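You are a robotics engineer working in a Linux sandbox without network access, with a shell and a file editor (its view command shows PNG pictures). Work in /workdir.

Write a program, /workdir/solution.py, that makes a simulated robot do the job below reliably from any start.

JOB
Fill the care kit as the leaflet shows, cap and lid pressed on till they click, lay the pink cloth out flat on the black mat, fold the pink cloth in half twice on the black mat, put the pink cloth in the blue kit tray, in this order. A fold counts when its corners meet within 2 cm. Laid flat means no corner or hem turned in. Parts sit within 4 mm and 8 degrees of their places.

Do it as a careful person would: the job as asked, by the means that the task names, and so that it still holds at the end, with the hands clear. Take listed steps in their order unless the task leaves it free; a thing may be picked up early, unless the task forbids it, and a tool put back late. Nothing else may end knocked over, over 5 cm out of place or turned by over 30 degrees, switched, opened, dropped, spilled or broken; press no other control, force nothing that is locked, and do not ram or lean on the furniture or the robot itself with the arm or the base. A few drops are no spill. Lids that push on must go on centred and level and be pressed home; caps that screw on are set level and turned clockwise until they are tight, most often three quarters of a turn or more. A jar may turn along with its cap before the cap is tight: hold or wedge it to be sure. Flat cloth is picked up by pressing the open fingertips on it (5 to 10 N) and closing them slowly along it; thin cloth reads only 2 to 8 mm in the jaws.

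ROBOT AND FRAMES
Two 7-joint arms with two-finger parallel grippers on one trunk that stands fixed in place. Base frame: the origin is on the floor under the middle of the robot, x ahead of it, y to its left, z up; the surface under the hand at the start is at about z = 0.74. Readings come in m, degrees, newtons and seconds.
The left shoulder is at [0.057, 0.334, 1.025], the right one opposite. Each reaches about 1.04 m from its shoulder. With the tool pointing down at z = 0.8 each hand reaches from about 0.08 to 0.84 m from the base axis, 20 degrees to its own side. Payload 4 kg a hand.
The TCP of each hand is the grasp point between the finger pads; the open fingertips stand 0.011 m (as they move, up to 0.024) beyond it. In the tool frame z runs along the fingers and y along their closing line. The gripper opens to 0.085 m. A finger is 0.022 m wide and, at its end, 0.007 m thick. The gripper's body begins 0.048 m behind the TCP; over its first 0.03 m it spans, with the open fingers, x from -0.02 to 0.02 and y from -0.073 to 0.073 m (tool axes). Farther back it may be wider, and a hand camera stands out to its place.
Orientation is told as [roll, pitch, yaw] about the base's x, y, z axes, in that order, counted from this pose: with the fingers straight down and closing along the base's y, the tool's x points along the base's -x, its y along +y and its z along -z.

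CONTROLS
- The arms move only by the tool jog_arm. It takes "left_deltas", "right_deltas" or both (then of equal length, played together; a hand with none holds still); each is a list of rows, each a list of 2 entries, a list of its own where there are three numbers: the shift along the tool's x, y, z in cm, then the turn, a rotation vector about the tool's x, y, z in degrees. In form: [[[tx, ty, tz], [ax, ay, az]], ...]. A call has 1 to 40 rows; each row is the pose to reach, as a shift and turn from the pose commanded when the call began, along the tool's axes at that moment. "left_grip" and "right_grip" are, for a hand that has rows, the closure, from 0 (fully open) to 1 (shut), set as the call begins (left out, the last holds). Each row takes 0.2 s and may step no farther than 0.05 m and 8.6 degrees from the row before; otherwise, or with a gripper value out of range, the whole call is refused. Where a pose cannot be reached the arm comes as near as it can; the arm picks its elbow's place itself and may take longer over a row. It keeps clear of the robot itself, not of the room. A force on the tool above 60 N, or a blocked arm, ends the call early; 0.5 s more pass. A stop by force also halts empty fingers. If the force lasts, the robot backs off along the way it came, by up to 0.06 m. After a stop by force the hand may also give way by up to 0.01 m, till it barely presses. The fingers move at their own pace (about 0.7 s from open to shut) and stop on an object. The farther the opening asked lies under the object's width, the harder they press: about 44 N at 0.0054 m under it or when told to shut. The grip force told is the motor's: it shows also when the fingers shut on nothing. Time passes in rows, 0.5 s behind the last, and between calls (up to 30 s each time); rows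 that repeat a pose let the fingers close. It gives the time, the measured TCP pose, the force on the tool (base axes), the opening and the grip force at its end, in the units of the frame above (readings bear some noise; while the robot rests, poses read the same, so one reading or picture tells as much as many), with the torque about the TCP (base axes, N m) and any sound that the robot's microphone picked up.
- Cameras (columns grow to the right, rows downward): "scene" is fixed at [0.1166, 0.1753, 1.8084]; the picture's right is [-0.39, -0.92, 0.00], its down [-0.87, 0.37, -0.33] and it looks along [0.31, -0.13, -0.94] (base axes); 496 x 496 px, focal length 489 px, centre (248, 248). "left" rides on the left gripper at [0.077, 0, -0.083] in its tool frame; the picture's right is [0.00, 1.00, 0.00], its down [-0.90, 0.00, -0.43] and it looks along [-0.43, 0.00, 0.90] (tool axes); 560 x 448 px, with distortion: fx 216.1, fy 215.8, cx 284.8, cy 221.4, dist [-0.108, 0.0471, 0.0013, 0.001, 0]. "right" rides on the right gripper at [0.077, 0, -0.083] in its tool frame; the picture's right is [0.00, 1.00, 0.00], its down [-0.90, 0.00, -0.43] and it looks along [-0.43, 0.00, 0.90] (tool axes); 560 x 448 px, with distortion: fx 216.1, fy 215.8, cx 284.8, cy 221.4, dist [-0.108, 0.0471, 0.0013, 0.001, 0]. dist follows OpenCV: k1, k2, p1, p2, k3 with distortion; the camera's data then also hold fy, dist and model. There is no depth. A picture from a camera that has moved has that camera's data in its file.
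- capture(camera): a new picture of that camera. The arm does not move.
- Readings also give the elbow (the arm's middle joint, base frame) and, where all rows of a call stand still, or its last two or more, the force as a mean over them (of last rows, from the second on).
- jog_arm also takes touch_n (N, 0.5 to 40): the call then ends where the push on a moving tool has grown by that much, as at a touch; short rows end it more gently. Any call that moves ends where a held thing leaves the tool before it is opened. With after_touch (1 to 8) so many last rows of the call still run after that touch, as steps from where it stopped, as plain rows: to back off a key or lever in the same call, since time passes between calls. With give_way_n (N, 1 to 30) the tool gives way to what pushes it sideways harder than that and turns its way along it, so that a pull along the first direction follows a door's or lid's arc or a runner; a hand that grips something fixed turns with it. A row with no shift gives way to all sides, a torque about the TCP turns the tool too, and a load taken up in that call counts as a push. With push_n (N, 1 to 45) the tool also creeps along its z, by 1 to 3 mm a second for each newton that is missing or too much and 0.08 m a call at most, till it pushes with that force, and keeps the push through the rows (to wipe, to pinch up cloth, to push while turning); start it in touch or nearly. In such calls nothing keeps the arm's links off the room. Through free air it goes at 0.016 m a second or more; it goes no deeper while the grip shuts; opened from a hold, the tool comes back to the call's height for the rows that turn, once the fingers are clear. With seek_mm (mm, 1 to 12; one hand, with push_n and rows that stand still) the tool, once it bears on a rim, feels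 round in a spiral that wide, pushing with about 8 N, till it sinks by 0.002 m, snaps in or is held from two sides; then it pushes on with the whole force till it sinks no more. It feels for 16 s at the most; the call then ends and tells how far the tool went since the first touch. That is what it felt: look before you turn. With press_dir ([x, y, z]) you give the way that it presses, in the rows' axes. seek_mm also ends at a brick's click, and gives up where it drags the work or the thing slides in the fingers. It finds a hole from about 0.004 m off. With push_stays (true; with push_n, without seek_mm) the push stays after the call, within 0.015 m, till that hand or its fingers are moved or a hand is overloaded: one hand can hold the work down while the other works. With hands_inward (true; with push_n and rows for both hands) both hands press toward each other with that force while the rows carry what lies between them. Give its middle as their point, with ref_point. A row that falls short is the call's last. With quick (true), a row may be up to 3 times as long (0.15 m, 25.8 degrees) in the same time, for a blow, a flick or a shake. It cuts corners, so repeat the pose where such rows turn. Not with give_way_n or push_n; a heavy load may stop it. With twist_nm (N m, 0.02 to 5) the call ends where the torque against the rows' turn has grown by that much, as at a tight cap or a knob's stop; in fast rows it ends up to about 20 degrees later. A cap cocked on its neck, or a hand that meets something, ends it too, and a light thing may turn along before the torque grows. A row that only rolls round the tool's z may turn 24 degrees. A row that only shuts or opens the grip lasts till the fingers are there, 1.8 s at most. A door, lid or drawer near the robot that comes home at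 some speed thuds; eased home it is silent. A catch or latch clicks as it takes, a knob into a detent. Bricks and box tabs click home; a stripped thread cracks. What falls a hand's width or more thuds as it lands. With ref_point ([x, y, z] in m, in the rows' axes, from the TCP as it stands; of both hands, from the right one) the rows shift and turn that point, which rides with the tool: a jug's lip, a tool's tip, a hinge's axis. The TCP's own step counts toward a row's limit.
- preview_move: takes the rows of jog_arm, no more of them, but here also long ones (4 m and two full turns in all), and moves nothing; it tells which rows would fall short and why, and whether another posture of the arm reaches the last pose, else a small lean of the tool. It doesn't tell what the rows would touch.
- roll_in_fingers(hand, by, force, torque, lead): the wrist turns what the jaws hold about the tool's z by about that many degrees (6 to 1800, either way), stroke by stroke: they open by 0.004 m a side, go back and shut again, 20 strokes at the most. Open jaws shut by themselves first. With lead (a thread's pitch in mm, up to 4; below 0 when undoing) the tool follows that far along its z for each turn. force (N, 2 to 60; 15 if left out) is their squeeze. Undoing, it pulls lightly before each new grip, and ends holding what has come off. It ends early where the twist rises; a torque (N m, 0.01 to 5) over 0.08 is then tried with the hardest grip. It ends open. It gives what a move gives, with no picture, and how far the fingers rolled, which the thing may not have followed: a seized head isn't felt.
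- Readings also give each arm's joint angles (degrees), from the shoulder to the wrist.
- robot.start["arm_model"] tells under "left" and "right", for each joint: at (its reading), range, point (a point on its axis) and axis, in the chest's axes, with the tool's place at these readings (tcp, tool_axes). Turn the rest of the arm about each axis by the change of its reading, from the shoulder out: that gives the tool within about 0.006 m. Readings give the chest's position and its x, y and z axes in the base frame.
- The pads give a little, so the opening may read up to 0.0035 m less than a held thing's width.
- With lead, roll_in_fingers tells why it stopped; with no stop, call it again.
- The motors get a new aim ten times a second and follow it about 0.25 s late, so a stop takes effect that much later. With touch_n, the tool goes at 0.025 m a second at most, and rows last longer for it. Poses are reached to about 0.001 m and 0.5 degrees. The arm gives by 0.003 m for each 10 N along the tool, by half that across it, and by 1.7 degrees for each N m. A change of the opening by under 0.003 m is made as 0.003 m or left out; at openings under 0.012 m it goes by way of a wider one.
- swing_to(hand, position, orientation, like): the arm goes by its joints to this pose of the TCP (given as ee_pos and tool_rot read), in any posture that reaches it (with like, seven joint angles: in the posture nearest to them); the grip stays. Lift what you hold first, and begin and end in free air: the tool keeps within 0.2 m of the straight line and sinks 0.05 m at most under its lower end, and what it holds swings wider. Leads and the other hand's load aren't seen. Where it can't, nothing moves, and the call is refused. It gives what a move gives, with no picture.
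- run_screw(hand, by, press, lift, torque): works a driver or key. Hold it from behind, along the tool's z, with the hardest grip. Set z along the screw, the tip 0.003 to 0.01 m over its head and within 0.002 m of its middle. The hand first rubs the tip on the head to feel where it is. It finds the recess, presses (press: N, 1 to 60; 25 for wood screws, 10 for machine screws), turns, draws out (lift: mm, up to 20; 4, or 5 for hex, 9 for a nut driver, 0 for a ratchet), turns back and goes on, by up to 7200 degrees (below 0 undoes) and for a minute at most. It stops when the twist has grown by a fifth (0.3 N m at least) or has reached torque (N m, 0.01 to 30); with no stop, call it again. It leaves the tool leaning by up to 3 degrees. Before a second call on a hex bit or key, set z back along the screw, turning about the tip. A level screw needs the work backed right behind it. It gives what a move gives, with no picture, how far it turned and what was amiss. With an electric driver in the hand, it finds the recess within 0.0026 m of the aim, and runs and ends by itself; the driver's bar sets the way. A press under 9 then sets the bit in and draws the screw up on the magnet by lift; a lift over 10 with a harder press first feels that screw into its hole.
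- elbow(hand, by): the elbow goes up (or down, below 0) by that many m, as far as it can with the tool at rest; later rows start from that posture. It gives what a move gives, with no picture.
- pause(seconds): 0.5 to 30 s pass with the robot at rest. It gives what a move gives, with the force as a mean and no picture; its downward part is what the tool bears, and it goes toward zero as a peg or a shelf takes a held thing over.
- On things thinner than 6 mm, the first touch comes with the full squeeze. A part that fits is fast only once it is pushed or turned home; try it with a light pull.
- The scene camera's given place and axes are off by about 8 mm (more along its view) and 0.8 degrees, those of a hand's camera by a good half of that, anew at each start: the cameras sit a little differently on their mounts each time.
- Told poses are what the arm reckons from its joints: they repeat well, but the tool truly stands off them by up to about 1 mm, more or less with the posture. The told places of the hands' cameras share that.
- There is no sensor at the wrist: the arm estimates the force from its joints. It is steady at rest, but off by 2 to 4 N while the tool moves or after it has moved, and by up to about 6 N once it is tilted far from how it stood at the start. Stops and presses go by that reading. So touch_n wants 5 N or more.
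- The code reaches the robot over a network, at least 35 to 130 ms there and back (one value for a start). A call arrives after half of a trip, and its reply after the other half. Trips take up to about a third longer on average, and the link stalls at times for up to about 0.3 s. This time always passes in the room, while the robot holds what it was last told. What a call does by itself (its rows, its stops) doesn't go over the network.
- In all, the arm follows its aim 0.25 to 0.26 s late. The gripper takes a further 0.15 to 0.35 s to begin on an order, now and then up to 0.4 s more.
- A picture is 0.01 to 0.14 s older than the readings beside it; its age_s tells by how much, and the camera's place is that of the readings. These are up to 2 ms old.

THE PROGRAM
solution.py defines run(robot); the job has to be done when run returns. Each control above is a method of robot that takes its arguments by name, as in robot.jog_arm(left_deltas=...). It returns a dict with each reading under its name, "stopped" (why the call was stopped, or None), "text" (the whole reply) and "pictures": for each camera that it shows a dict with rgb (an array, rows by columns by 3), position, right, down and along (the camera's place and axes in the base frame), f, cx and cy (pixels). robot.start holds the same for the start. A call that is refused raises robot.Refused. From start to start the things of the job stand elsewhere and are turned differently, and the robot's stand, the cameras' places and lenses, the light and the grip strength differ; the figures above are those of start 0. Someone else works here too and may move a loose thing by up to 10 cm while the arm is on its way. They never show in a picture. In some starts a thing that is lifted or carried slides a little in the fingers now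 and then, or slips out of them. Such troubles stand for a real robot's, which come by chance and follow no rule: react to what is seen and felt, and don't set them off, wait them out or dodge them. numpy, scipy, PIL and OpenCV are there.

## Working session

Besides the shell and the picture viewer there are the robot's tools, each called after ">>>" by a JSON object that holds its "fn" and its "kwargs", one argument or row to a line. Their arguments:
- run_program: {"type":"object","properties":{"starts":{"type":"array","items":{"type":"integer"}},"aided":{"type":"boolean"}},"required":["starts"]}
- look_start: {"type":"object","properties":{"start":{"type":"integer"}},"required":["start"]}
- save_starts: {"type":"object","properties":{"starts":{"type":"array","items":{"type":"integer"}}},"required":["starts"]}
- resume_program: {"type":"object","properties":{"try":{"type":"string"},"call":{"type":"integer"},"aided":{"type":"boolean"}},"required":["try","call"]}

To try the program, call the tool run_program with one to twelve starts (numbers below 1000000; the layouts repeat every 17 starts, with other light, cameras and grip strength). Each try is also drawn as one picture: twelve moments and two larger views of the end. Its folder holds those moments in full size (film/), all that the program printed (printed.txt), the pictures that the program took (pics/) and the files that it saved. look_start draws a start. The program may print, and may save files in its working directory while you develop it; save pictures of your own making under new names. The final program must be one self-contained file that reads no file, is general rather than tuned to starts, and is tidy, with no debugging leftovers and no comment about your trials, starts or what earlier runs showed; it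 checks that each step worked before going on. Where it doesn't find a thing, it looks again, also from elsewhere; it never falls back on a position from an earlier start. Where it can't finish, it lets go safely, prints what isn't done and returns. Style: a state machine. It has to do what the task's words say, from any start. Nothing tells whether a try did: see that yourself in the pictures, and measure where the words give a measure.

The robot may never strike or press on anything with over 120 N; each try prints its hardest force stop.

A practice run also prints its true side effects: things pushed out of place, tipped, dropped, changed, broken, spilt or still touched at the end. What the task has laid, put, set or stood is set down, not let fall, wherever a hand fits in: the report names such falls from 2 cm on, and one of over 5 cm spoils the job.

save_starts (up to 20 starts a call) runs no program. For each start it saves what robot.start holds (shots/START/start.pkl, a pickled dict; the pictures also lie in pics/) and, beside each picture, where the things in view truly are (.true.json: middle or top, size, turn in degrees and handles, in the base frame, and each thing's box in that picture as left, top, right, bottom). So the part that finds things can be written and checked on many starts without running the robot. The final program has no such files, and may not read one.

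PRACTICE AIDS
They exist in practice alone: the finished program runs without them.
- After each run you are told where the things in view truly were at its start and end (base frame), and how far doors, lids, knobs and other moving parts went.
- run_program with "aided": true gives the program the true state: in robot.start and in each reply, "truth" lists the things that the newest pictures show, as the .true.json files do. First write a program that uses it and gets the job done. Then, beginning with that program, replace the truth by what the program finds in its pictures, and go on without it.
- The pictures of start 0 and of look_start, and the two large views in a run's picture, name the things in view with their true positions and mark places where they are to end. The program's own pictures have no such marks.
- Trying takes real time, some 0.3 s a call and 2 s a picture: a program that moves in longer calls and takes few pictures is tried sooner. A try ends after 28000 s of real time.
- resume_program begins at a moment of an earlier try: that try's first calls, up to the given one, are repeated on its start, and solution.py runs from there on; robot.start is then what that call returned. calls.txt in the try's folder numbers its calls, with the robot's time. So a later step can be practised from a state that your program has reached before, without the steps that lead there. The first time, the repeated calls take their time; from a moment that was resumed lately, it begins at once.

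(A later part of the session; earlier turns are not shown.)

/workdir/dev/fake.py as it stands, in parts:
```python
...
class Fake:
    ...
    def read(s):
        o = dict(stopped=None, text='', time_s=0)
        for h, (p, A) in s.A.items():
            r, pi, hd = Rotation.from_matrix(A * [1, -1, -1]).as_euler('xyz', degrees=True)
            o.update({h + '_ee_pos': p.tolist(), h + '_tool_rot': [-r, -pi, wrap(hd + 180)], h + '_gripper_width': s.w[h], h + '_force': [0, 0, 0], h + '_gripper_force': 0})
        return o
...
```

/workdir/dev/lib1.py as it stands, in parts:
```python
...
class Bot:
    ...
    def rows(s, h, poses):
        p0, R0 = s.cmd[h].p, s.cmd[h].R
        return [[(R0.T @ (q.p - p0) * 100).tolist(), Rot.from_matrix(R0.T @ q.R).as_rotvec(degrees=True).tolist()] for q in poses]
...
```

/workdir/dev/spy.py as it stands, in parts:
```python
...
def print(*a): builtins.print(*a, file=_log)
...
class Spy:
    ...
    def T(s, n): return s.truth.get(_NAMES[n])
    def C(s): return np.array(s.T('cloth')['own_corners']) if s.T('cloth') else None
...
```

View /workdir/v/m.png

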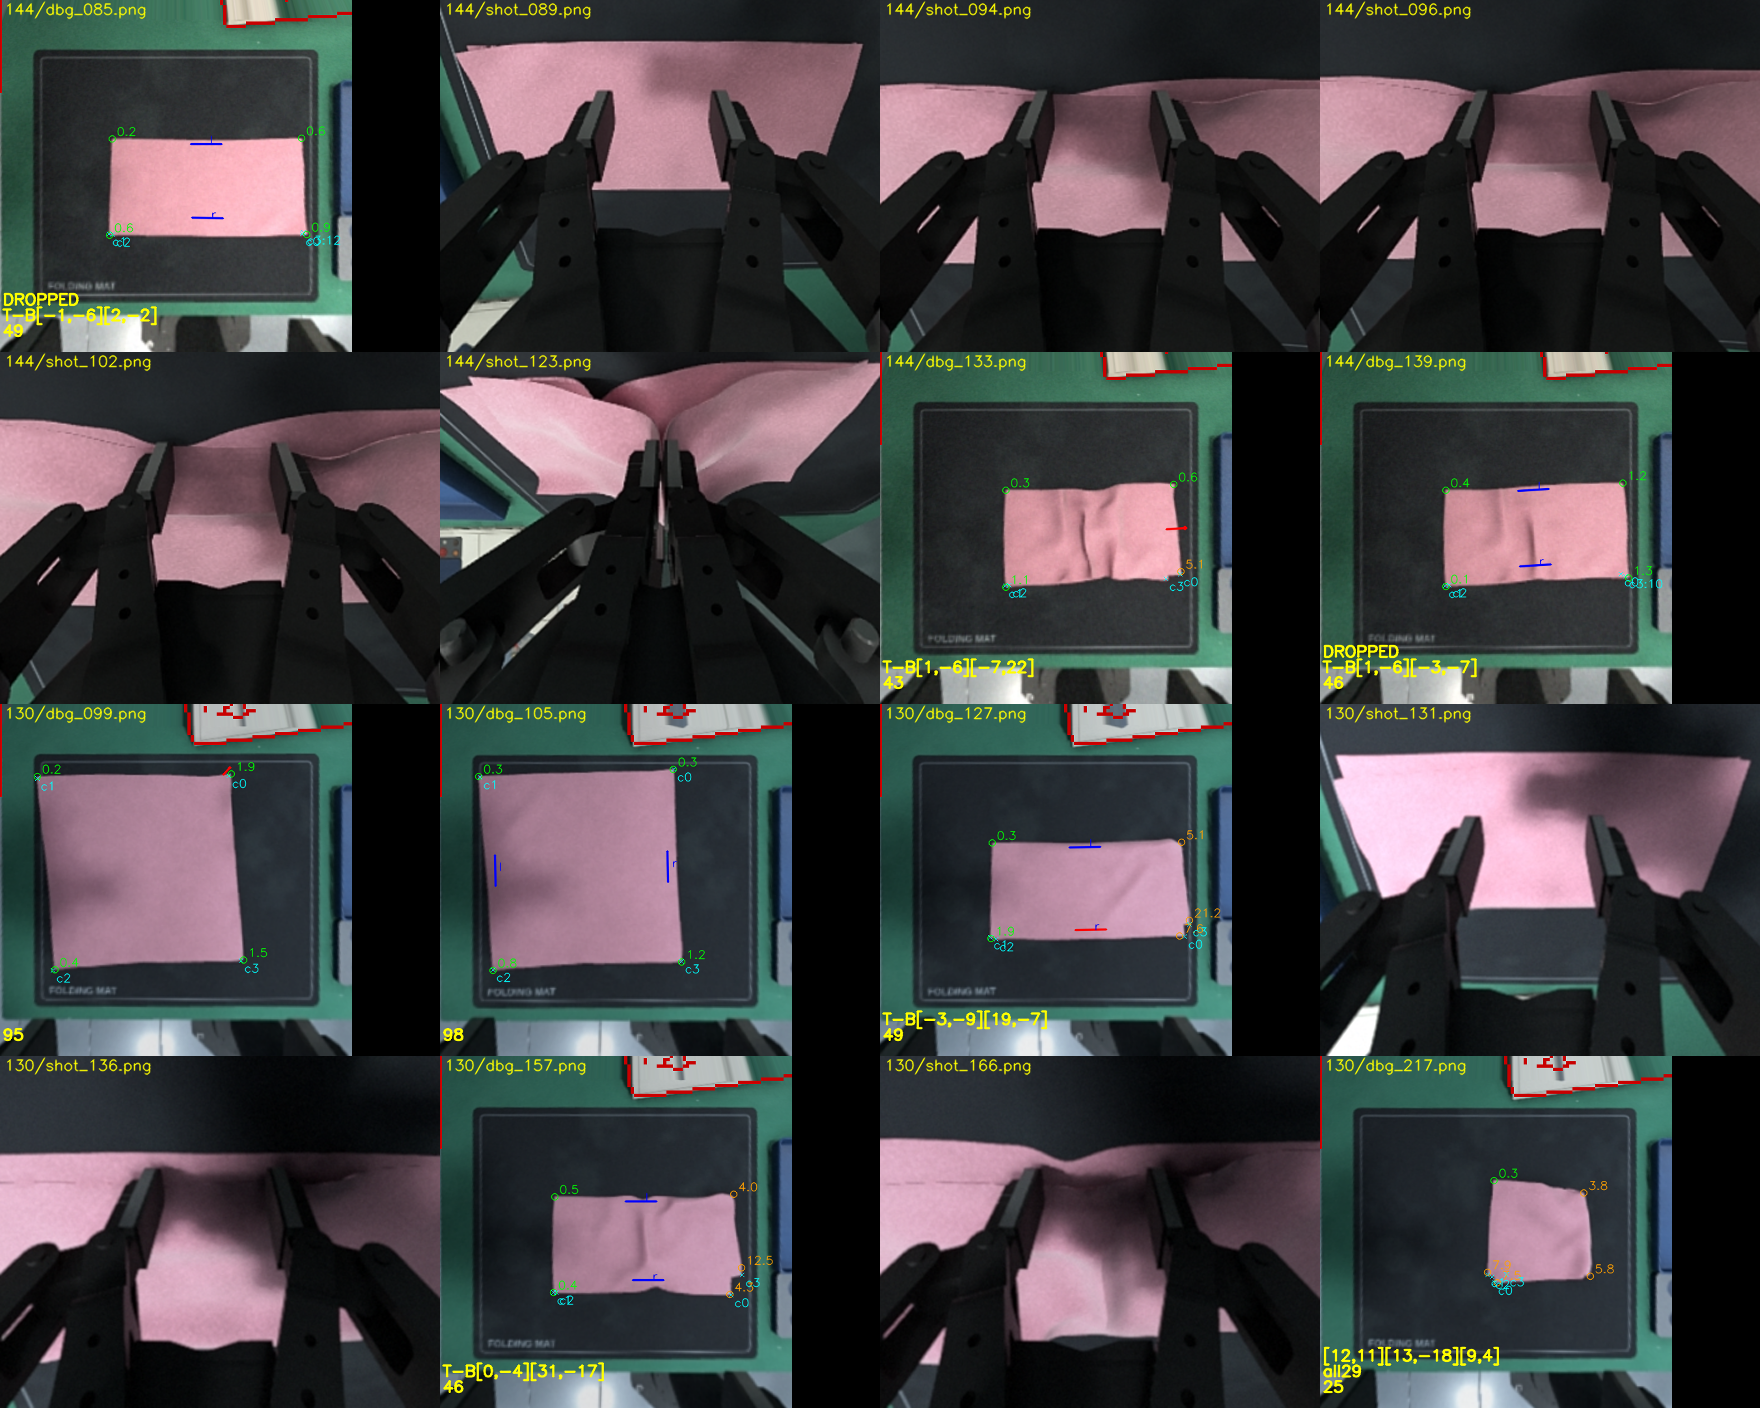

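```bash
cd /workdir && cat > /tmp/w.py <<'E'
import re,glob,numpy as np
for d in sorted(glob.glob('runs/08[4-9]_*')+glob.glob('runs/09[0-4]_*')):
    try: T=open(d+'/log.txt').read()
    except: continue
    for seg in T.split('STATE fold_once')[1:]:
        seg=seg.split('\nSTATE')[0]
        if 'trail' not in seg: continue
        L=seg.split('\n'); rows=[]
        for i,l in enumerate(L):
            if 'cloth [[' in l: rows.append((L[i-1],np.array(eval(l[l.index('[['):l.index(']]')+2]))))
        flat=rows[0][1]; o=np.argsort(-flat[:,1]); Lf,R=(sorted(k,key=lambda i:-flat[i,0]) for k in (o[:2],o[2:]))
        tb=lambda C:''.join(str((C[k[1]]-C[k[0]])[:2].tolist()).replace(' ','') for k in (Lf,R))
        ang=re.findall(r'\] (\[[^\]]*\]) F=\[([^\]]*)\]',rows[-3][0])
        print(d[5:].replace('_start','s'),'land',tb(rows[-5][1]),'open',tb(rows[-4][1]),'wipe',tb(rows[-3][1]),'end',tb(rows[-1][1]),[ (round(eval(a)[1]),f.split(',')[2]) for a,f in ang])
E
python3 /tmp/w.py | cut -c1-170; for r in 086 087 088 089 090 091 092 094; do for d in runs/${r}_*; do [ -f $d/log.txt ] && grep -h STORY $d/log.txt | grep -o 'T-B[^ ]* \(h[^ ]* \)\+P[^ ]* \(R[^ ]* \)\?\(DROPPED \)\?\(J[^ ]* \)\?\([0-9]* all[0-9]* [^ ]*\)\?' | sed "s|^|${d:5} |"; done; done | cut -c1-170
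```

```text
084s52 land [-2,1][-2,-4] open [-2,1][-2,-4] wipe [-2,1][-2,-4] end [-2,1][-2,-4] [(0, ' 1.7'), (0, ' 1.5')]
084s53 land [-1,-2][0,-2] open [-1,-2][0,-2] wipe [-1,-2][0,-2] end [-1,-2][0,-2] [(0, ' 0.1'), (0, ' -1.4')]
084s57 land [-2,1][0,-5] open [-3,1][0,-5] wipe [-3,1][0,-5] end [-3,1][0,-5] [(0, ' 1.3'), (0, ' 0.6')]
084s58 land [-2,1][-1,-5] open [-3,1][-1,-5] wipe [-3,1][-1,-5] end [-3,1][-1,-5] [(0, ' -1.0'), (0, ' -0.3')]
084s61 land [-2,4][5,-1] open [-3,3][3,-1] wipe [-3,3][1,-1] end [-3,3][1,-1] [(0, ' 0.8'), (0, ' -0.6')]
084s63 land [-4,3][1,-3] open [-4,3][1,-3] wipe [-4,3][1,-3] end [-4,3][1,-3] [(0, ' 2.7'), (0, ' -1.6')]
084s64 land [-1,9][-2,6] open [-1,8][-2,6] wipe [-1,8][-2,6] end [-1,8][-2,6] [(0, ' -0.8'), (3, ' 0.8')]
084s66 land [-1,-2][-3,-4] open [-1,-3][-3,-4] wipe [-1,-3][-3,-4] end [-1,-3][-3,-4] [(0, ' 0.7'), (0, ' -0.5')]
084s67 land [-2,-6][1,-4] open [-1,-6][1,-4] wipe [-1,-6][1,-4] end [-1,-6][1,-4] [(0, ' 2.2'), (0, ' -0.3')]
091s68 land [8,9][-7,6] open [1,5][-7,6] wipe [22,13][-7,13] end [21,13][-8,13] [(0, ' 1.5'), (0, ' -0.1')]
091s71 land [-1,6][4,17] open [-1,6][4,17] wipe [-1,6][4,17] end [-1,6][4,17] [(0, ' -0.6'), (9, ' -0.4')]
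091s72 land [1,-1][1,1] open [1,-1][1,1] wipe [1,-1][1,1] end [1,-1][1,1] [(0, ' -0.2'), (0, ' -1.2')]
091s76 land [-2,0][4,5] open [-2,0][4,5] wipe [-2,0][4,6] end [-2,0][4,6] [(0, ' 0.7'), (0, ' -0.2')]
091s77 land [0,-2][-4,-4] open [-1,-2][-4,-4] wipe [-1,-2][-4,-4] end [-1,-2][-4,-4] [(0, ' 1.0'), (0, ' -1.7')]
091s84 land [-1,0][-1,2] open [-1,-1][-1,2] wipe [-1,-1][-1,2] end [-1,-1][-1,2] [(0, ' 0.4'), (0, ' -2.2')]
091s85 land [-1,3][-1,-2] open [-2,3][-2,-2] wipe [-2,3][-2,-2] end [-2,3][-2,-2] [(0, ' -0.9'), (0, ' 1.1')]
091s88 land [-2,-1][6,6] open [-2,-1][6,6] wipe [-2,-1][6,6] end [-2,-1][6,6] [(0, ' -0.6'), (3, ' -2.1')]
091s93 land [-2,-1][3,2] open [-2,-1][3,2] wipe [-2,-1][3,2] end [-2,-1][3,2] [(0, ' 1.1'), (0, ' 0.0')]
091s99 land [-1,-1][-3,-3] open [-5,-2][-3,-3] wipe [19,7][-4,5] end [19,7][-4,5] [(0, ' 0.5'), (0, ' 0.1')]
092s102 land [-2,-2][2,1] open [-2,-2][2,1] wipe [-2,-2][2,1] end [-2,-2][2,1] [(0, ' -1.4'), (0, ' 0.8')]
092s103 land [-3,-5][3,-11] open [-3,-6][2,-11] wipe [-3,-6][2,-11] end [-3,-6][2,-11] [(0, ' 0.8'), (0, ' -1.9')]
092s104 land [-2,-4][0,-2] open [-2,-4][0,-2] wipe [-2,-4][0,-2] end [-2,-4][0,-2] [(0, ' 0.4'), (0, ' -0.5')]
092s105 land [-1,4][7,19] open [-1,3][7,18] wipe [-1,3][7,19] end [-1,3][7,18] [(0, ' 1.5'), (6, ' -0.6')]
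092s107 land [-2,-5][2,-9] open [-2,-5][2,-9] wipe [-2,-5][2,-9] end [-2,-5][2,-9] [(0, ' -0.9'), (0, ' 0.0')]
092s110 land [-3,-3][4,1] open [-3,-3][4,1] wipe [-3,-3][4,1] end [-3,-3][4,1] [(0, ' -0.9'), (0, ' -1.7')]
092s111 land [-2,2][10,3] open [-2,2][10,3] wipe [-2,2][10,3] end [-2,2][10,3] [(0, ' 1.9'), (0, ' 1.4')]
092s113 land [-3,1][-1,-4] open [-3,1][-1,-4] wipe [-3,1][-1,-4] end [-3,1][-1,-4] [(0, ' 1.0'), (0, ' 0.6')]
092s115 land [-1,2][-3,1] open [-1,1][-2,1] wipe [-1,1][-2,1] end [-1,1][-2,1] [(0, ' 1.0'), (3, ' -1.1')]
092s116 land [-2,0][2,-2] open [-2,0][1,-3] wipe [-2,-1][5,-3] end [-2,-1][3,-3] [(0, ' 1.0'), (0, ' -1.1')]
092s118 land [-1,-1][1,-2] open [-2,-1][-1,-2] wipe [-3,-8][19,-10] end [-3,-8][19,-10] [(0, ' -1.3'), (0, ' -0.6')]
094s121 land [-1,-2][-1,-2] open [-1,-2][-2,-2] wipe [-1,-2][-2,-2] end [-1,-2][-2,-2] [(0, ' -2.5'), (0, ' 2.8')]
094s122 land [-2,-2][1,-2] open [-1,-2][0,-1] wipe [-1,-2][1,-1] end [-1,-2][1,-1] [(0, ' 0.8'), (3, ' 0.2')]
094s127 land [-3,-1][1,0] open [-3,-1][1,0] wipe [-3,-2][1,0] end [-3,-2][1,0] [(0, ' 1.3'), (0, ' -1.8')]
094s128 land [-1,2][5,6] open [-1,2][5,6] wipe [-1,2][5,6] end [-1,2][5,6] [(0, ' 0.0'), (0, ' -1.1')]
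094s130 land [-3,-2][1,0] open [-2,-2][-3,0] wipe [-3,-10][20,-7] end [-3,-9][19,-7] [(0, ' 1.7'), (6, ' 0.1')]
094s144 land [-1,-5][2,-2] open [-1,-5][2,-2] wipe [-1,-6][2,-2] end [-1,-6][2,-2] [(0, ' -1.0'), (0, ' 1.6')]
091_start68 T-B[21,13][-8,13] h1 h-0 P5.5/1.5 J37.6/37.6 
091_start71 T-B[-1,6][4,17] h-0 h-2 h0 P0.0/3.2 J38.3/38.0 
091_start72 T-B[1,-1][1,1] h-1 h-5 h0 P6.3/2.3 J38.0/38.0 
091_start76 T-B[-2,0][4,6] h-2 h-3 h0 P2.3/4.2 R3.4 J1.9/3.0 24 all21 [3,2][3,-19][2,1]
091_start77 T-B[-1,-2][-4,-4] h-2 h-4 h-0 P7.5/3.6 R4.8 J2.3/3.6 25 all24 [-24,4][-9,-6][-9,5]
091_start84 T-B[-1,-1][-1,2] h-2 h-2 h-0 P1.1/2.3 J37.6/38.0 
091_start85 T-B[-2,3][-2,-2] h-2 h-6 h-5 h-0 P8.4/3.2 R3.5 J2.3/4.3 25 all18 [2,1][9,-10][0,6]
091_start88 T-B[-2,-1][6,6] h-0 h-3 h-0 P2.3/2.9 R2.3 J2.0/2.3 25 all25 [-4,3][-8,-22][-2,1]
091_start93 T-B[-2,-1][3,2] h-1 h-6 h-3 h0 P2.0/1.5 J38.4/38.4 
091_start99 T-B[19,7][-4,5] h0 h-0 P1.8/3.5 R2.8 J1.8/2.8 24 all32 [-14,1][-24,-18][-2,5]
092_start102 T-B[-2,-2][2,1] h-1 h-1 h-0 P6.4/4.0 R5.2 J2.4/5.6 25 all13 [5,3][4,-10][4,2]
092_start103 T-B[-3,-6][2,-11] h-2 h0 P9.2/3.2 R2.0 DROPPED J38.4/37.7 
092_start104 T-B[-2,-4][0,-2] h-0 h-0 P7.0/4.1 R3.3 J1.9/3.7 25 all6 [2,1][2,-5][2,-2]
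092_start105 T-B[-1,3][7,18] h1 h-1 P2.0/3.1 R4.4 J2.0/4.8 25 all11 [-2,4][2,-6][-5,1]
092_start107 T-B[-2,-5][2,-9] h-0 h0 P6.5/3.1 R4.1 J1.7/4.8 25 all9 [-7,1][1,-4][-6,-1]
092_start110 T-B[-3,-3][4,1] h-1 h-1 P9.2/3.6 R2.8 J1.6/2.8 25 all29 [3,2][4,-27][1,2]
092_start111 T-B[-2,2][10,3] h-2 h-4 h-0 P4.7/2.7 R2.3 J1.6/2.7 26 all26 [-13,7][10,-5][-6,11]
092_start113 T-B[-3,1][-1,-4] h0 h-0 P8.4/3.2 R2.3 J4.0/2.3 25 all18 [-4,-1][6,-16][-5,-4]
092_start115 T-B[-1,1][-2,1] h-1 h-3 h-0 P1.9/3.5 R4.9 J1.9/5.1 25 all6 [4,3][2,-3][4,-1]
092_start118 T-B[-3,-8][19,-10] h0 h-1 P8.8/2.4 R3.6 DROPPED J39.2/38.4 
094_start121 T-B[-1,-2][-2,-2] h0 h-1 P2.0/3.6 R4.8 J2.0/2.8 23 all3 [2,1][1,0][1,-2]
094_start122 T-B[-1,-2][1,-1] h-1 h-5 h-1 P2.0/3.5 R2.7 J2.0/2.7 24 all8 [2,1][3,-7][1,-1]
094_start127 T-B[-3,-2][1,0] h0 h-4 h1 P7.0/4.1 R4.8 15 all28 [-2,16][7,26][1,17]
094_start128 T-B[-1,2][5,6] h-1 h-2 h0 P1.9/4.3 R3.6 J1.9/3.2 25 all34 [-9,-1][19,-21][-1,2]
094_start130 T-B[-3,-9][19,-7] h0 h0 P1.5/0.3 J37.6/38.4 
094_start130 T-B[0,-4][31,-17] h-3 h-0 P2.0/3.6 R2.7 J2.0/2.4 25 all29 [12,11][13,-18][9,4]
094_start144 T-B[-1,-6][2,-2] h-2 h-5 h-4 h-3 h-2 h-1 P2.0/2.3 R2.0 DROPPED J38.3/37.6 
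094_start144 T-B[1,-6][-3,-7] h-2 h-2 h-2 h-2 h-1 h-1 P4.0/2.3 R2.3 DROPPED J37.6/38.0 
094_start144 T-B[3,31][-1,16] h-2 h-1 P2.3/2.3 R3.3 J2.6/3.3 24 all98 [-71,-62][-72,-31][-94,-28]
```

```bash
cd /workdir && ls dev | tr '\n' ' '; for d in dev/src_ctx1[0-6]*; do echo "== $d"; grep -h -A1 "def \(fold_once\|fold_twice\|stand_on\|draw_taut\|bare\|uncover\)" $d/6*.py | grep -v "^--" | cut -c1-190; done; for r in 084 091 092 094; do for d in runs/${r}_*; do grep -A3 "NOTE all" $d/log.txt | head -4 | grep -o "all[0-9]*\|\[[-0-9,]*\]\[.*\|is_rectangle.*" | tr '\n' ' '; grep -A1 "STATE stow" $d/log.txt | grep -m1 -o "sides.*" | tr '\n' ' ';  grep -h STORY $d/log.txt | grep -o " R[0-9.]\+\| F[0-9.]\+" | tr -d '\n'; echo " ${d:5}"; done; done | grep all
```

```text
band.py base3.py base5.py base8.py c3.py counter counter2 e11.py e12.py e13.py e14.py e15.py e16.py e17.py e18.py e19.py e20.py e21.py e22.py e23.py e24.py e25.py e26.py e27.py e28.py e29.py e30.py e31.py e32.py e33.py e34.py e35.py e36.py e37.py e38.py e39.py e40.py evalspot.py exp1.py exp10.py exp2.py exp3.py exp4.py exp5.py exp6.py exp7.py exp8.py exp9.py f2.py fake.py fin.py inhand.py last.py ld.py ld2.py ld3.py ld4.py lg.py lib0.py lib1.py look1.py mk.sh mm.py mo.py mont.py nokit.py off.py old_built.py p2.py p3.py p4.py p5.py plan res.py rows.py seg.sh show.sh spy.py src_ctx10a src_ctx11a src_ctx12a src_ctx13a src_ctx14a src_ctx15a src_ctx16a src_ctx5 src_ctx7 src_ctx9a st.sh t1.py tb.py vis1.py xs.py zoom.py zs.py == dev/src_ctx10a
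    def fold_once(self):
        """Both hands lift the cloth by the ends of its middle line, so that the halves hang equally long."""
    def fold_twice(self):
        """Lifts the strip by its middle line too. Fingertips only draw the layer that they stand on, so the left hand
== dev/src_ctx11a
    def fold_once(self):
        """Both hands lift the cloth by the ends of its middle line, so that the halves hang equally long."""
    def fold_twice(self):
        """Lifts the strip by its middle line too. Fingertips only draw the layer that they stand on, so the left hand
== dev/src_ctx12a
    def fold_once(self):
        """Both hands lift the cloth by the ends of its middle line, so that the halves hang equally long."""
    def fold_twice(self):
        """Lifts the strip by its middle line too. Fingertips only draw the layer that they stand on, so the right hand
== dev/src_ctx13a
    def fold_once(self):
        """Both hands lift the cloth by the ends of its middle line, so that the halves hang equally long."""
    def fold_twice(self):
        """Lifts the strip by its middle line too. Fingertips only draw the layer that they stand on, so the right hand
== dev/src_ctx14a
    def stand_on_lower_hem(self, hem, back):
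        """Fingertips only draw the layer that they stand on. So the hovering right hand slides the upper of two layers
    def draw_taut(self, hold, back):
        """The right hand strokes its ridge's upper layer out to the hem again. Tells whether it then holds the ridge."""
    def fold_once(self):
        """Both hands lift the cloth by the ends of its middle line, so that the halves hang equally long."""
    def fold_twice(self):
        """Lifts the strip by its middle line too: the left hand at the first fold, the right at both open hems."""
== dev/src_ctx15a
    def stand_on_lower_hem(self, hem, back):
        """Fingertips only draw the layer that they stand on. So the hovering right hand slides the upper of two layers
    def draw_taut(self, hold, back):
        """The right hand strokes its ridge's upper layer out to the hem again. Tells whether it then holds the ridge."""
    def fold_once(self):
        """Both hands lift the cloth by the ends of its middle line, so that the halves hang equally long."""
    def fold_twice(self):
        """Lifts the strip by its middle line too: the left hand at the first fold, the right at both open hems."""
== dev/src_ctx16a
    def stand_on_lower_hem(self, hem, back):
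        """Fingertips only draw the layer that they stand on. So the hovering right hand slides the upper of two layers
    def draw_taut(self, hold, back):
        """The right hand strokes its ridge's upper layer out to the hem again. Tells whether it then holds the ridge."""
    def fold_once(self):
        """Both hands lift the cloth by the ends of its middle line, so that the halves hang equally long."""
    def fold_twice(self):
        """Lifts the strip by its middle line too: the left hand at the first fold, the right at both open hems."""
all19 [-8,4][8,-4][-10,2] is_rectangle (True, [154, 155], 1.04)  R3.3 F3.3 084_start52
all165 [64,-13][-85,-59][-94,-61] is_rectangle (np.False_, [177, 205], 1.23)  R2.0 084_start53
all19 [-2,6][16,1][2,8] is_rectangle (True, [152, 153], 1.03)  R3.3 F3.5 084_start57
all17 [-15,2][0,-5][-11,3] is_rectangle (True, [155, 161], 1.07)  R4.8 F3.6 084_start58
all18 [-7,-5][-10,-15][-9,-1] is_rectangle (True, [151, 152], 1.01)  R2.6 F2.0 084_start61
all16 [-3,0][12,-6][2,2] is_rectangle (True, [153, 156], 1.02)  R3.2 F2.4 084_start63
all20 [0,0][0,-20][-2,-7] is_rectangle (True, [150, 156], 1.02)  R2.7 F2.0 084_start64
all15 [6,10][14,-3][10,9] is_rectangle (True, [151, 158], 1.05)  R2.7 F1.5 084_start66
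all13 [-9,6][-5,-5][-6,1] is_rectangle (True, [151, 151], 1.03)  R4.1 F1.5 084_start67
all21 [3,2][3,-19][2,1] is_rectangle (True, [148, 154], 1.0)  R3.4 F1.5 091_start76
all24 [-24,4][-9,-6][-9,5] is_rectangle (True, [150, 155], 1.03)  R4.8 F4.4 091_start77
all18 [2,1][9,-10][0,6] is_rectangle (True, [152, 153], 1.03)  R3.5 F3.5 091_start85
all25 [-4,3][-8,-22][-2,1] is_rectangle (True, [153, 155], 1.05)  R2.3 F3.6 091_start88
all32 [-14,1][-24,-18][-2,5] is_rectangle (True, [152, 158], 1.02)  R2.8 F1.8 F2.1 091_start99
all13 [5,3][4,-10][4,2] is_rectangle (True, [151, 153], 1.03)  R5.2 092_start102
all6 [2,1][2,-5][2,-2] is_rectangle (True, [154, 155], 1.05)  R3.3 092_start104
all11 [-2,4][2,-6][-5,1] is_rectangle (True, [152, 154], 1.02)  R4.4 092_start105
all9 [-7,1][1,-4][-6,-1] is_rectangle (True, [153, 154], 1.04)  R4.1 092_start107
all29 [3,2][4,-27][1,2] is_rectangle (True, [148, 157], 1.03)  R2.8 092_start110
all26 [-13,7][10,-5][-6,11] is_rectangle (True, [155, 156], 1.09)  R2.3 092_start111
all18 [-4,-1][6,-16][-5,-4] is_rectangle (True, [150, 158], 1.06)  R2.3 092_start113
all6 [4,3][2,-3][4,-1] is_rectangle (True, [151, 153], 1.03)  R4.9 092_start115
all3 [2,1][1,0][1,-2] is_rectangle (True, [149, 150], 0.98)  R4.8 F0.0 F1.3 094_start121
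all8 [2,1][3,-7][1,-1] is_rectangle (True, [149, 154], 1.02)  R2.7 F4.0 094_start122
all28 [-2,16][7,26][1,17] is_rectangle (np.False_, [109, 171], 0.62)  R4.8 094_start127
all34 [-9,-1][19,-21][-1,2] is_rectangle (True, [152, 155], 1.03)  R3.6 F2.9 094_start128
all29 [12,11][13,-18][9,4] is_rectangle (True, [158, 159], 1.04)  R2.7 F1.5 094_start130
all98 [-71,-62][-72,-31][-94,-28] is_rectangle (True, [160, 162], 1.01)  R2.0 R2.3 R3.3 F2.0 094_start144
```

```bash
cd /workdir && cat > /tmp/w2.py <<'E'
import re,glob,sys,numpy as np
for d in sys.argv[1:]:
    T=open('runs/'+d+'/log.txt').read()
    f=T.split('STATE fold_once')[-1]; flat=np.array(eval(re.search(r'cloth (\[\[.*?\]\])',f).group(1)))
    o=[int(np.argmax(flat@[1,-1,0]))]+list(np.argsort(-flat@[2,-1,0])[1:])
    seg=T.split('STATE fold_twice')[-1].split('STATE stow')[0]; L=seg.split('\n'); print(d,'order Br Bl Tr Tl',o); rows=[]
    for i,l in enumerate(L):
        if 'cloth [[' in l:
            C=np.array(eval(l[l.index('[['):l.index(']]')+2]))[o]; p=L[i-1]
            m=re.search(r' r (\[[^\]]*\]) \[[^\]]*\] F=\[[^\]]*\] w=([\d.]+)',p); ml=re.search(r' l (\[[^\]]*\]) \[[^\]]*\] F=\[[^\]]*\] w=([\d.]+)',p)
            rows.append((m and (np.rint(eval(m.group(1))).astype(int).tolist(),m.group(2)),ml and ml.group(2),C.tolist(),L[i+1][:14] if i+1<len(L) else ''))
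    g=[k for k,r in enumerate(rows) if 'gather' in r[3]][0]
    for k in [0,g-8]+list(range(g,min(len(rows),g+9))): print('  ',str(rows[k][:3]).replace(' ',''))
E
python3 /tmp/w2.py 092_start110 091_start88 091_start76 092_start113 092_start104 092_start115
```

```text
092_start110 order Br Bl Tr Tl [0, np.int64(1), np.int64(3), np.int64(2)]
   (None,'84.8',[[-89,-195,1],[-87,101,1],[-85,-194,7],[-90,98,1]])
   (None,'47.6',[[-89,-195,1],[-87,101,1],[-85,-191,7],[-89,97,1]])
   (([495,29,773],'3.6'),'9.2',[[-84,-180,1],[-90,77,1],[-76,-173,7],[-90,77,2]])
   (([495,29,774],'13.6'),None,[[-84,-178,1],[-86,76,1],[-76,-172,7],[-86,76,2]])
   (([496,30,774],'13.6'),None,[[-84,-178,1],[-86,76,1],[-78,-173,7],[-85,77,1]])
   (([496,30,774],'2.8'),None,[[-85,-177,1],[-86,76,1],[-79,-172,7],[-85,77,1]])
   (([496,29,811],'2.8'),'1.6',[[-89,-165,1],[-90,65,1],[-83,-159,7],[-91,65,2]])
   (([508,236,931],'2.8'),'1.6',[[-82,147,36],[-70,150,38],[-70,142,47],[-69,162,40]])
   (([509,-46,774],'2.8'),'1.6',[[-72,1,1],[-69,3,1],[-69,-25,1],[-70,3,2]])
   (([508,-45,773],'30.0'),'29.6',[[-73,2,1],[-70,4,1],[-69,-25,1],[-72,4,2]])
   (([508,-45,773],'30.0'),'29.6',[[-73,2,1],[-70,4,1],[-69,-25,1],[-72,4,2]])
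091_start88 order Br Bl Tr Tl [0, np.int64(1), np.int64(3), np.int64(2)]
   (None,'85.1',[[-88,-198,1],[-88,101,1],[-82,-192,12],[-90,100,1]])
   (None,'47.5',[[-88,-198,1],[-89,99,1],[-79,-189,12],[-90,97,1]])
   (([496,231,769],'2.9'),'2.3',[[-88,-181,1],[-93,75,1],[-77,-171,11],[-92,76,1]])
   (([495,231,770],'14.0'),None,[[-88,-181,1],[-93,75,1],[-77,-171,11],[-91,77,1]])
   (([497,231,770],'14.0'),None,[[-89,-180,1],[-95,75,1],[-77,-173,10],[-93,77,1]])
   (([497,231,771],'2.3'),None,[[-89,-180,1],[-95,75,1],[-77,-172,11],[-95,75,1]])
   (([497,231,807],'2.3'),'2.0',[[-90,-169,1],[-99,63,1],[-81,-160,10],[-100,60,1]])
   (([458,415,929],'2.3'),'2.0',[[-127,144,32],[-128,145,35],[-123,113,56],[-127,154,41]])
   (([541,156,776],'2.3'),'2.0',[[-45,2,1],[-49,5,1],[-53,-20,3],[-48,1,3]])
   (([541,155,773],'30.4'),'30.1',[[-44,2,1],[-48,5,1],[-52,-20,3],[-46,3,2]])
   (([541,156,776],'30.4'),'30.1',[[-44,2,1],[-48,5,1],[-52,-20,3],[-46,3,2]])
091_start76 order Br Bl Tr Tl [0, np.int64(1), np.int64(3), np.int64(2)]
   (None,'85.1',[[-90,-198,1],[-88,101,1],[-86,-192,18],[-90,101,2]])
   (None,'47.5',[[-90,-197,1],[-88,101,1],[-87,-189,15],[-90,99,1]])
   (([495,31,769],'4.2'),'2.3',[[-81,-180,1],[-93,77,1],[-69,-173,16],[-90,77,2]])
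   (([495,31,770],'13.3'),None,[[-71,-181,1],[-92,76,1],[-60,-174,16],[-89,76,2]])
   (([496,31,771],'13.3'),None,[[-75,-180,1],[-93,76,1],[-66,-177,16],[-90,78,1]])
   (([496,31,771],'3.4'),None,[[-75,-180,1],[-93,76,1],[-70,-172,17],[-90,78,1]])
   (([496,31,807],'3.4'),'1.9',[[-81,-171,1],[-91,67,1],[-76,-163,17],[-89,68,1]])
   (([460,223,931],'3.4'),'1.9',[[-124,136,29],[-121,137,30],[-114,117,41],[-122,142,35]])
   (([542,-43,777],'3.0'),'1.9',[[-43,7,1],[-39,8,1],[-41,-8,1],[-40,6,2]])
   (([542,-43,778],'29.6'),'30.0',[[-45,3,1],[-42,5,1],[-42,-16,1],[-43,4,2]])
   (([541,-45,773],'29.6'),'30.0',[[-45,3,1],[-42,5,1],[-42,-16,1],[-43,4,2]])
092_start113 order Br Bl Tr Tl [0, np.int64(1), np.int64(3), np.int64(2)]
   (None,'85.3',[[-88,-196,1],[-87,97,1],[-89,-200,1],[-90,98,2]])
   (None,'48.1',[[-88,-196,1],[-87,97,1],[-89,-197,2],[-90,96,1]])
   (([443,235,773],'3.2'),'8.4',[[-92,-175,1],[-92,78,1],[-89,-174,2],[-92,79,2]])
   (([443,235,774],'13.2'),None,[[-92,-175,1],[-92,78,1],[-89,-174,2],[-92,79,2]])
   (([445,235,774],'13.2'),None,[[-92,-175,1],[-92,78,1],[-90,-177,1],[-92,80,1]])
   (([445,235,774],'2.3'),None,[[-92,-175,1],[-92,78,1],[-91,-175,2],[-92,80,1]])
   (([445,235,811],'2.3'),'2.3',[[-94,-165,1],[-94,69,1],[-95,-160,1],[-94,67,2]])
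   (([454,429,928],'2.3'),'2.3',[[-80,151,29],[-76,158,32],[-76,146,39],[-81,164,41]])
   (([457,159,778],'2.3'),'4.0',[[-73,6,1],[-77,5,2],[-67,-10,1],[-78,2,2]])
   (([457,159,779],'30.4'),'29.6',[[-73,5,1],[-77,4,2],[-67,-11,1],[-78,1,2]])
   (([457,156,772],'30.4'),'29.6',[[-73,5,1],[-77,4,2],[-67,-11,1],[-78,1,2]])
092_start104 order Br Bl Tr Tl [0, np.int64(1), np.int64(3), np.int64(2)]
   (None,'84.7',[[-89,-197,1],[-88,102,1],[-89,-199,2],[-90,98,1]])
   (None,'47.4',[[-89,-197,1],[-88,102,1],[-88,-197,1],[-88,96,2]])
   (([393,181,769],'4.1'),'7.0',[[-91,-178,1],[-91,81,1],[-88,-176,2],[-89,77,2]])
   (([392,181,770],'14.1'),None,[[-91,-178,1],[-91,81,1],[-87,-176,2],[-89,77,2]])
   (([394,180,770],'14.1'),None,[[-94,-179,1],[-91,83,1],[-89,-175,2],[-89,79,2]])
   (([394,181,770],'3.3'),None,[[-94,-179,1],[-92,80,1],[-89,-176,2],[-91,76,2]])
   (([393,181,806],'3.3'),'1.9',[[-91,-170,1],[-95,70,1],[-87,-168,2],[-94,66,2]])
   (([407,381,930],'3.3'),'1.9',[[-68,158,30],[-60,159,32],[-65,148,33],[-56,163,38]])
   (([408,106,775],'3.7'),'1.9',[[-76,4,1],[-75,5,2],[-74,-1,1],[-74,2,3]])
   (([407,105,773],'30.3'),'30.0',[[-77,3,1],[-75,4,2],[-75,-2,1],[-74,4,3]])
   (([408,106,775],'30.3'),'30.0',[[-77,4,1],[-75,4,2],[-75,-2,1],[-74,4,3]])
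092_start115 order Br Bl Tr Tl [0, np.int64(1), np.int64(3), np.int64(2)]
   (None,'85.3',[[-88,-199,1],[-90,99,1],[-90,-198,1],[-91,100,2]])
   (None,'47.5',[[-88,-199,1],[-90,99,1],[-89,-194,1],[-89,97,2]])
   (([496,231,768],'3.5'),'1.9',[[-88,-178,1],[-94,78,1],[-85,-175,2],[-91,79,1]])
   (([496,231,769],'13.5'),None,[[-87,-178,1],[-94,78,1],[-84,-175,2],[-91,79,1]])
   (([497,231,770],'13.5'),None,[[-87,-179,1],[-94,79,1],[-85,-179,2],[-91,80,1]])
   (([498,231,770],'4.9'),None,[[-88,-179,1],[-94,79,1],[-85,-179,2],[-91,80,1]])
   (([497,231,806],'4.9'),'1.9',[[-86,-169,1],[-95,70,1],[-84,-169,2],[-92,69,2]])
   (([507,425,928],'4.9'),'1.9',[[-66,152,31],[-65,153,30],[-63,146,33],[-68,162,37]])
   (([509,155,773],'5.1'),'1.9',[[-75,3,2],[-71,7,2],[-73,0,1],[-71,3,3]])
   (([509,155,773],'30.0'),'30.0',[[-75,3,2],[-71,7,2],[-73,0,1],[-71,4,4]])
   (([509,155,773],'30.0'),'30.0',[[-75,3,2],[-71,7,2],[-73,0,1],[-71,4,4]])
```

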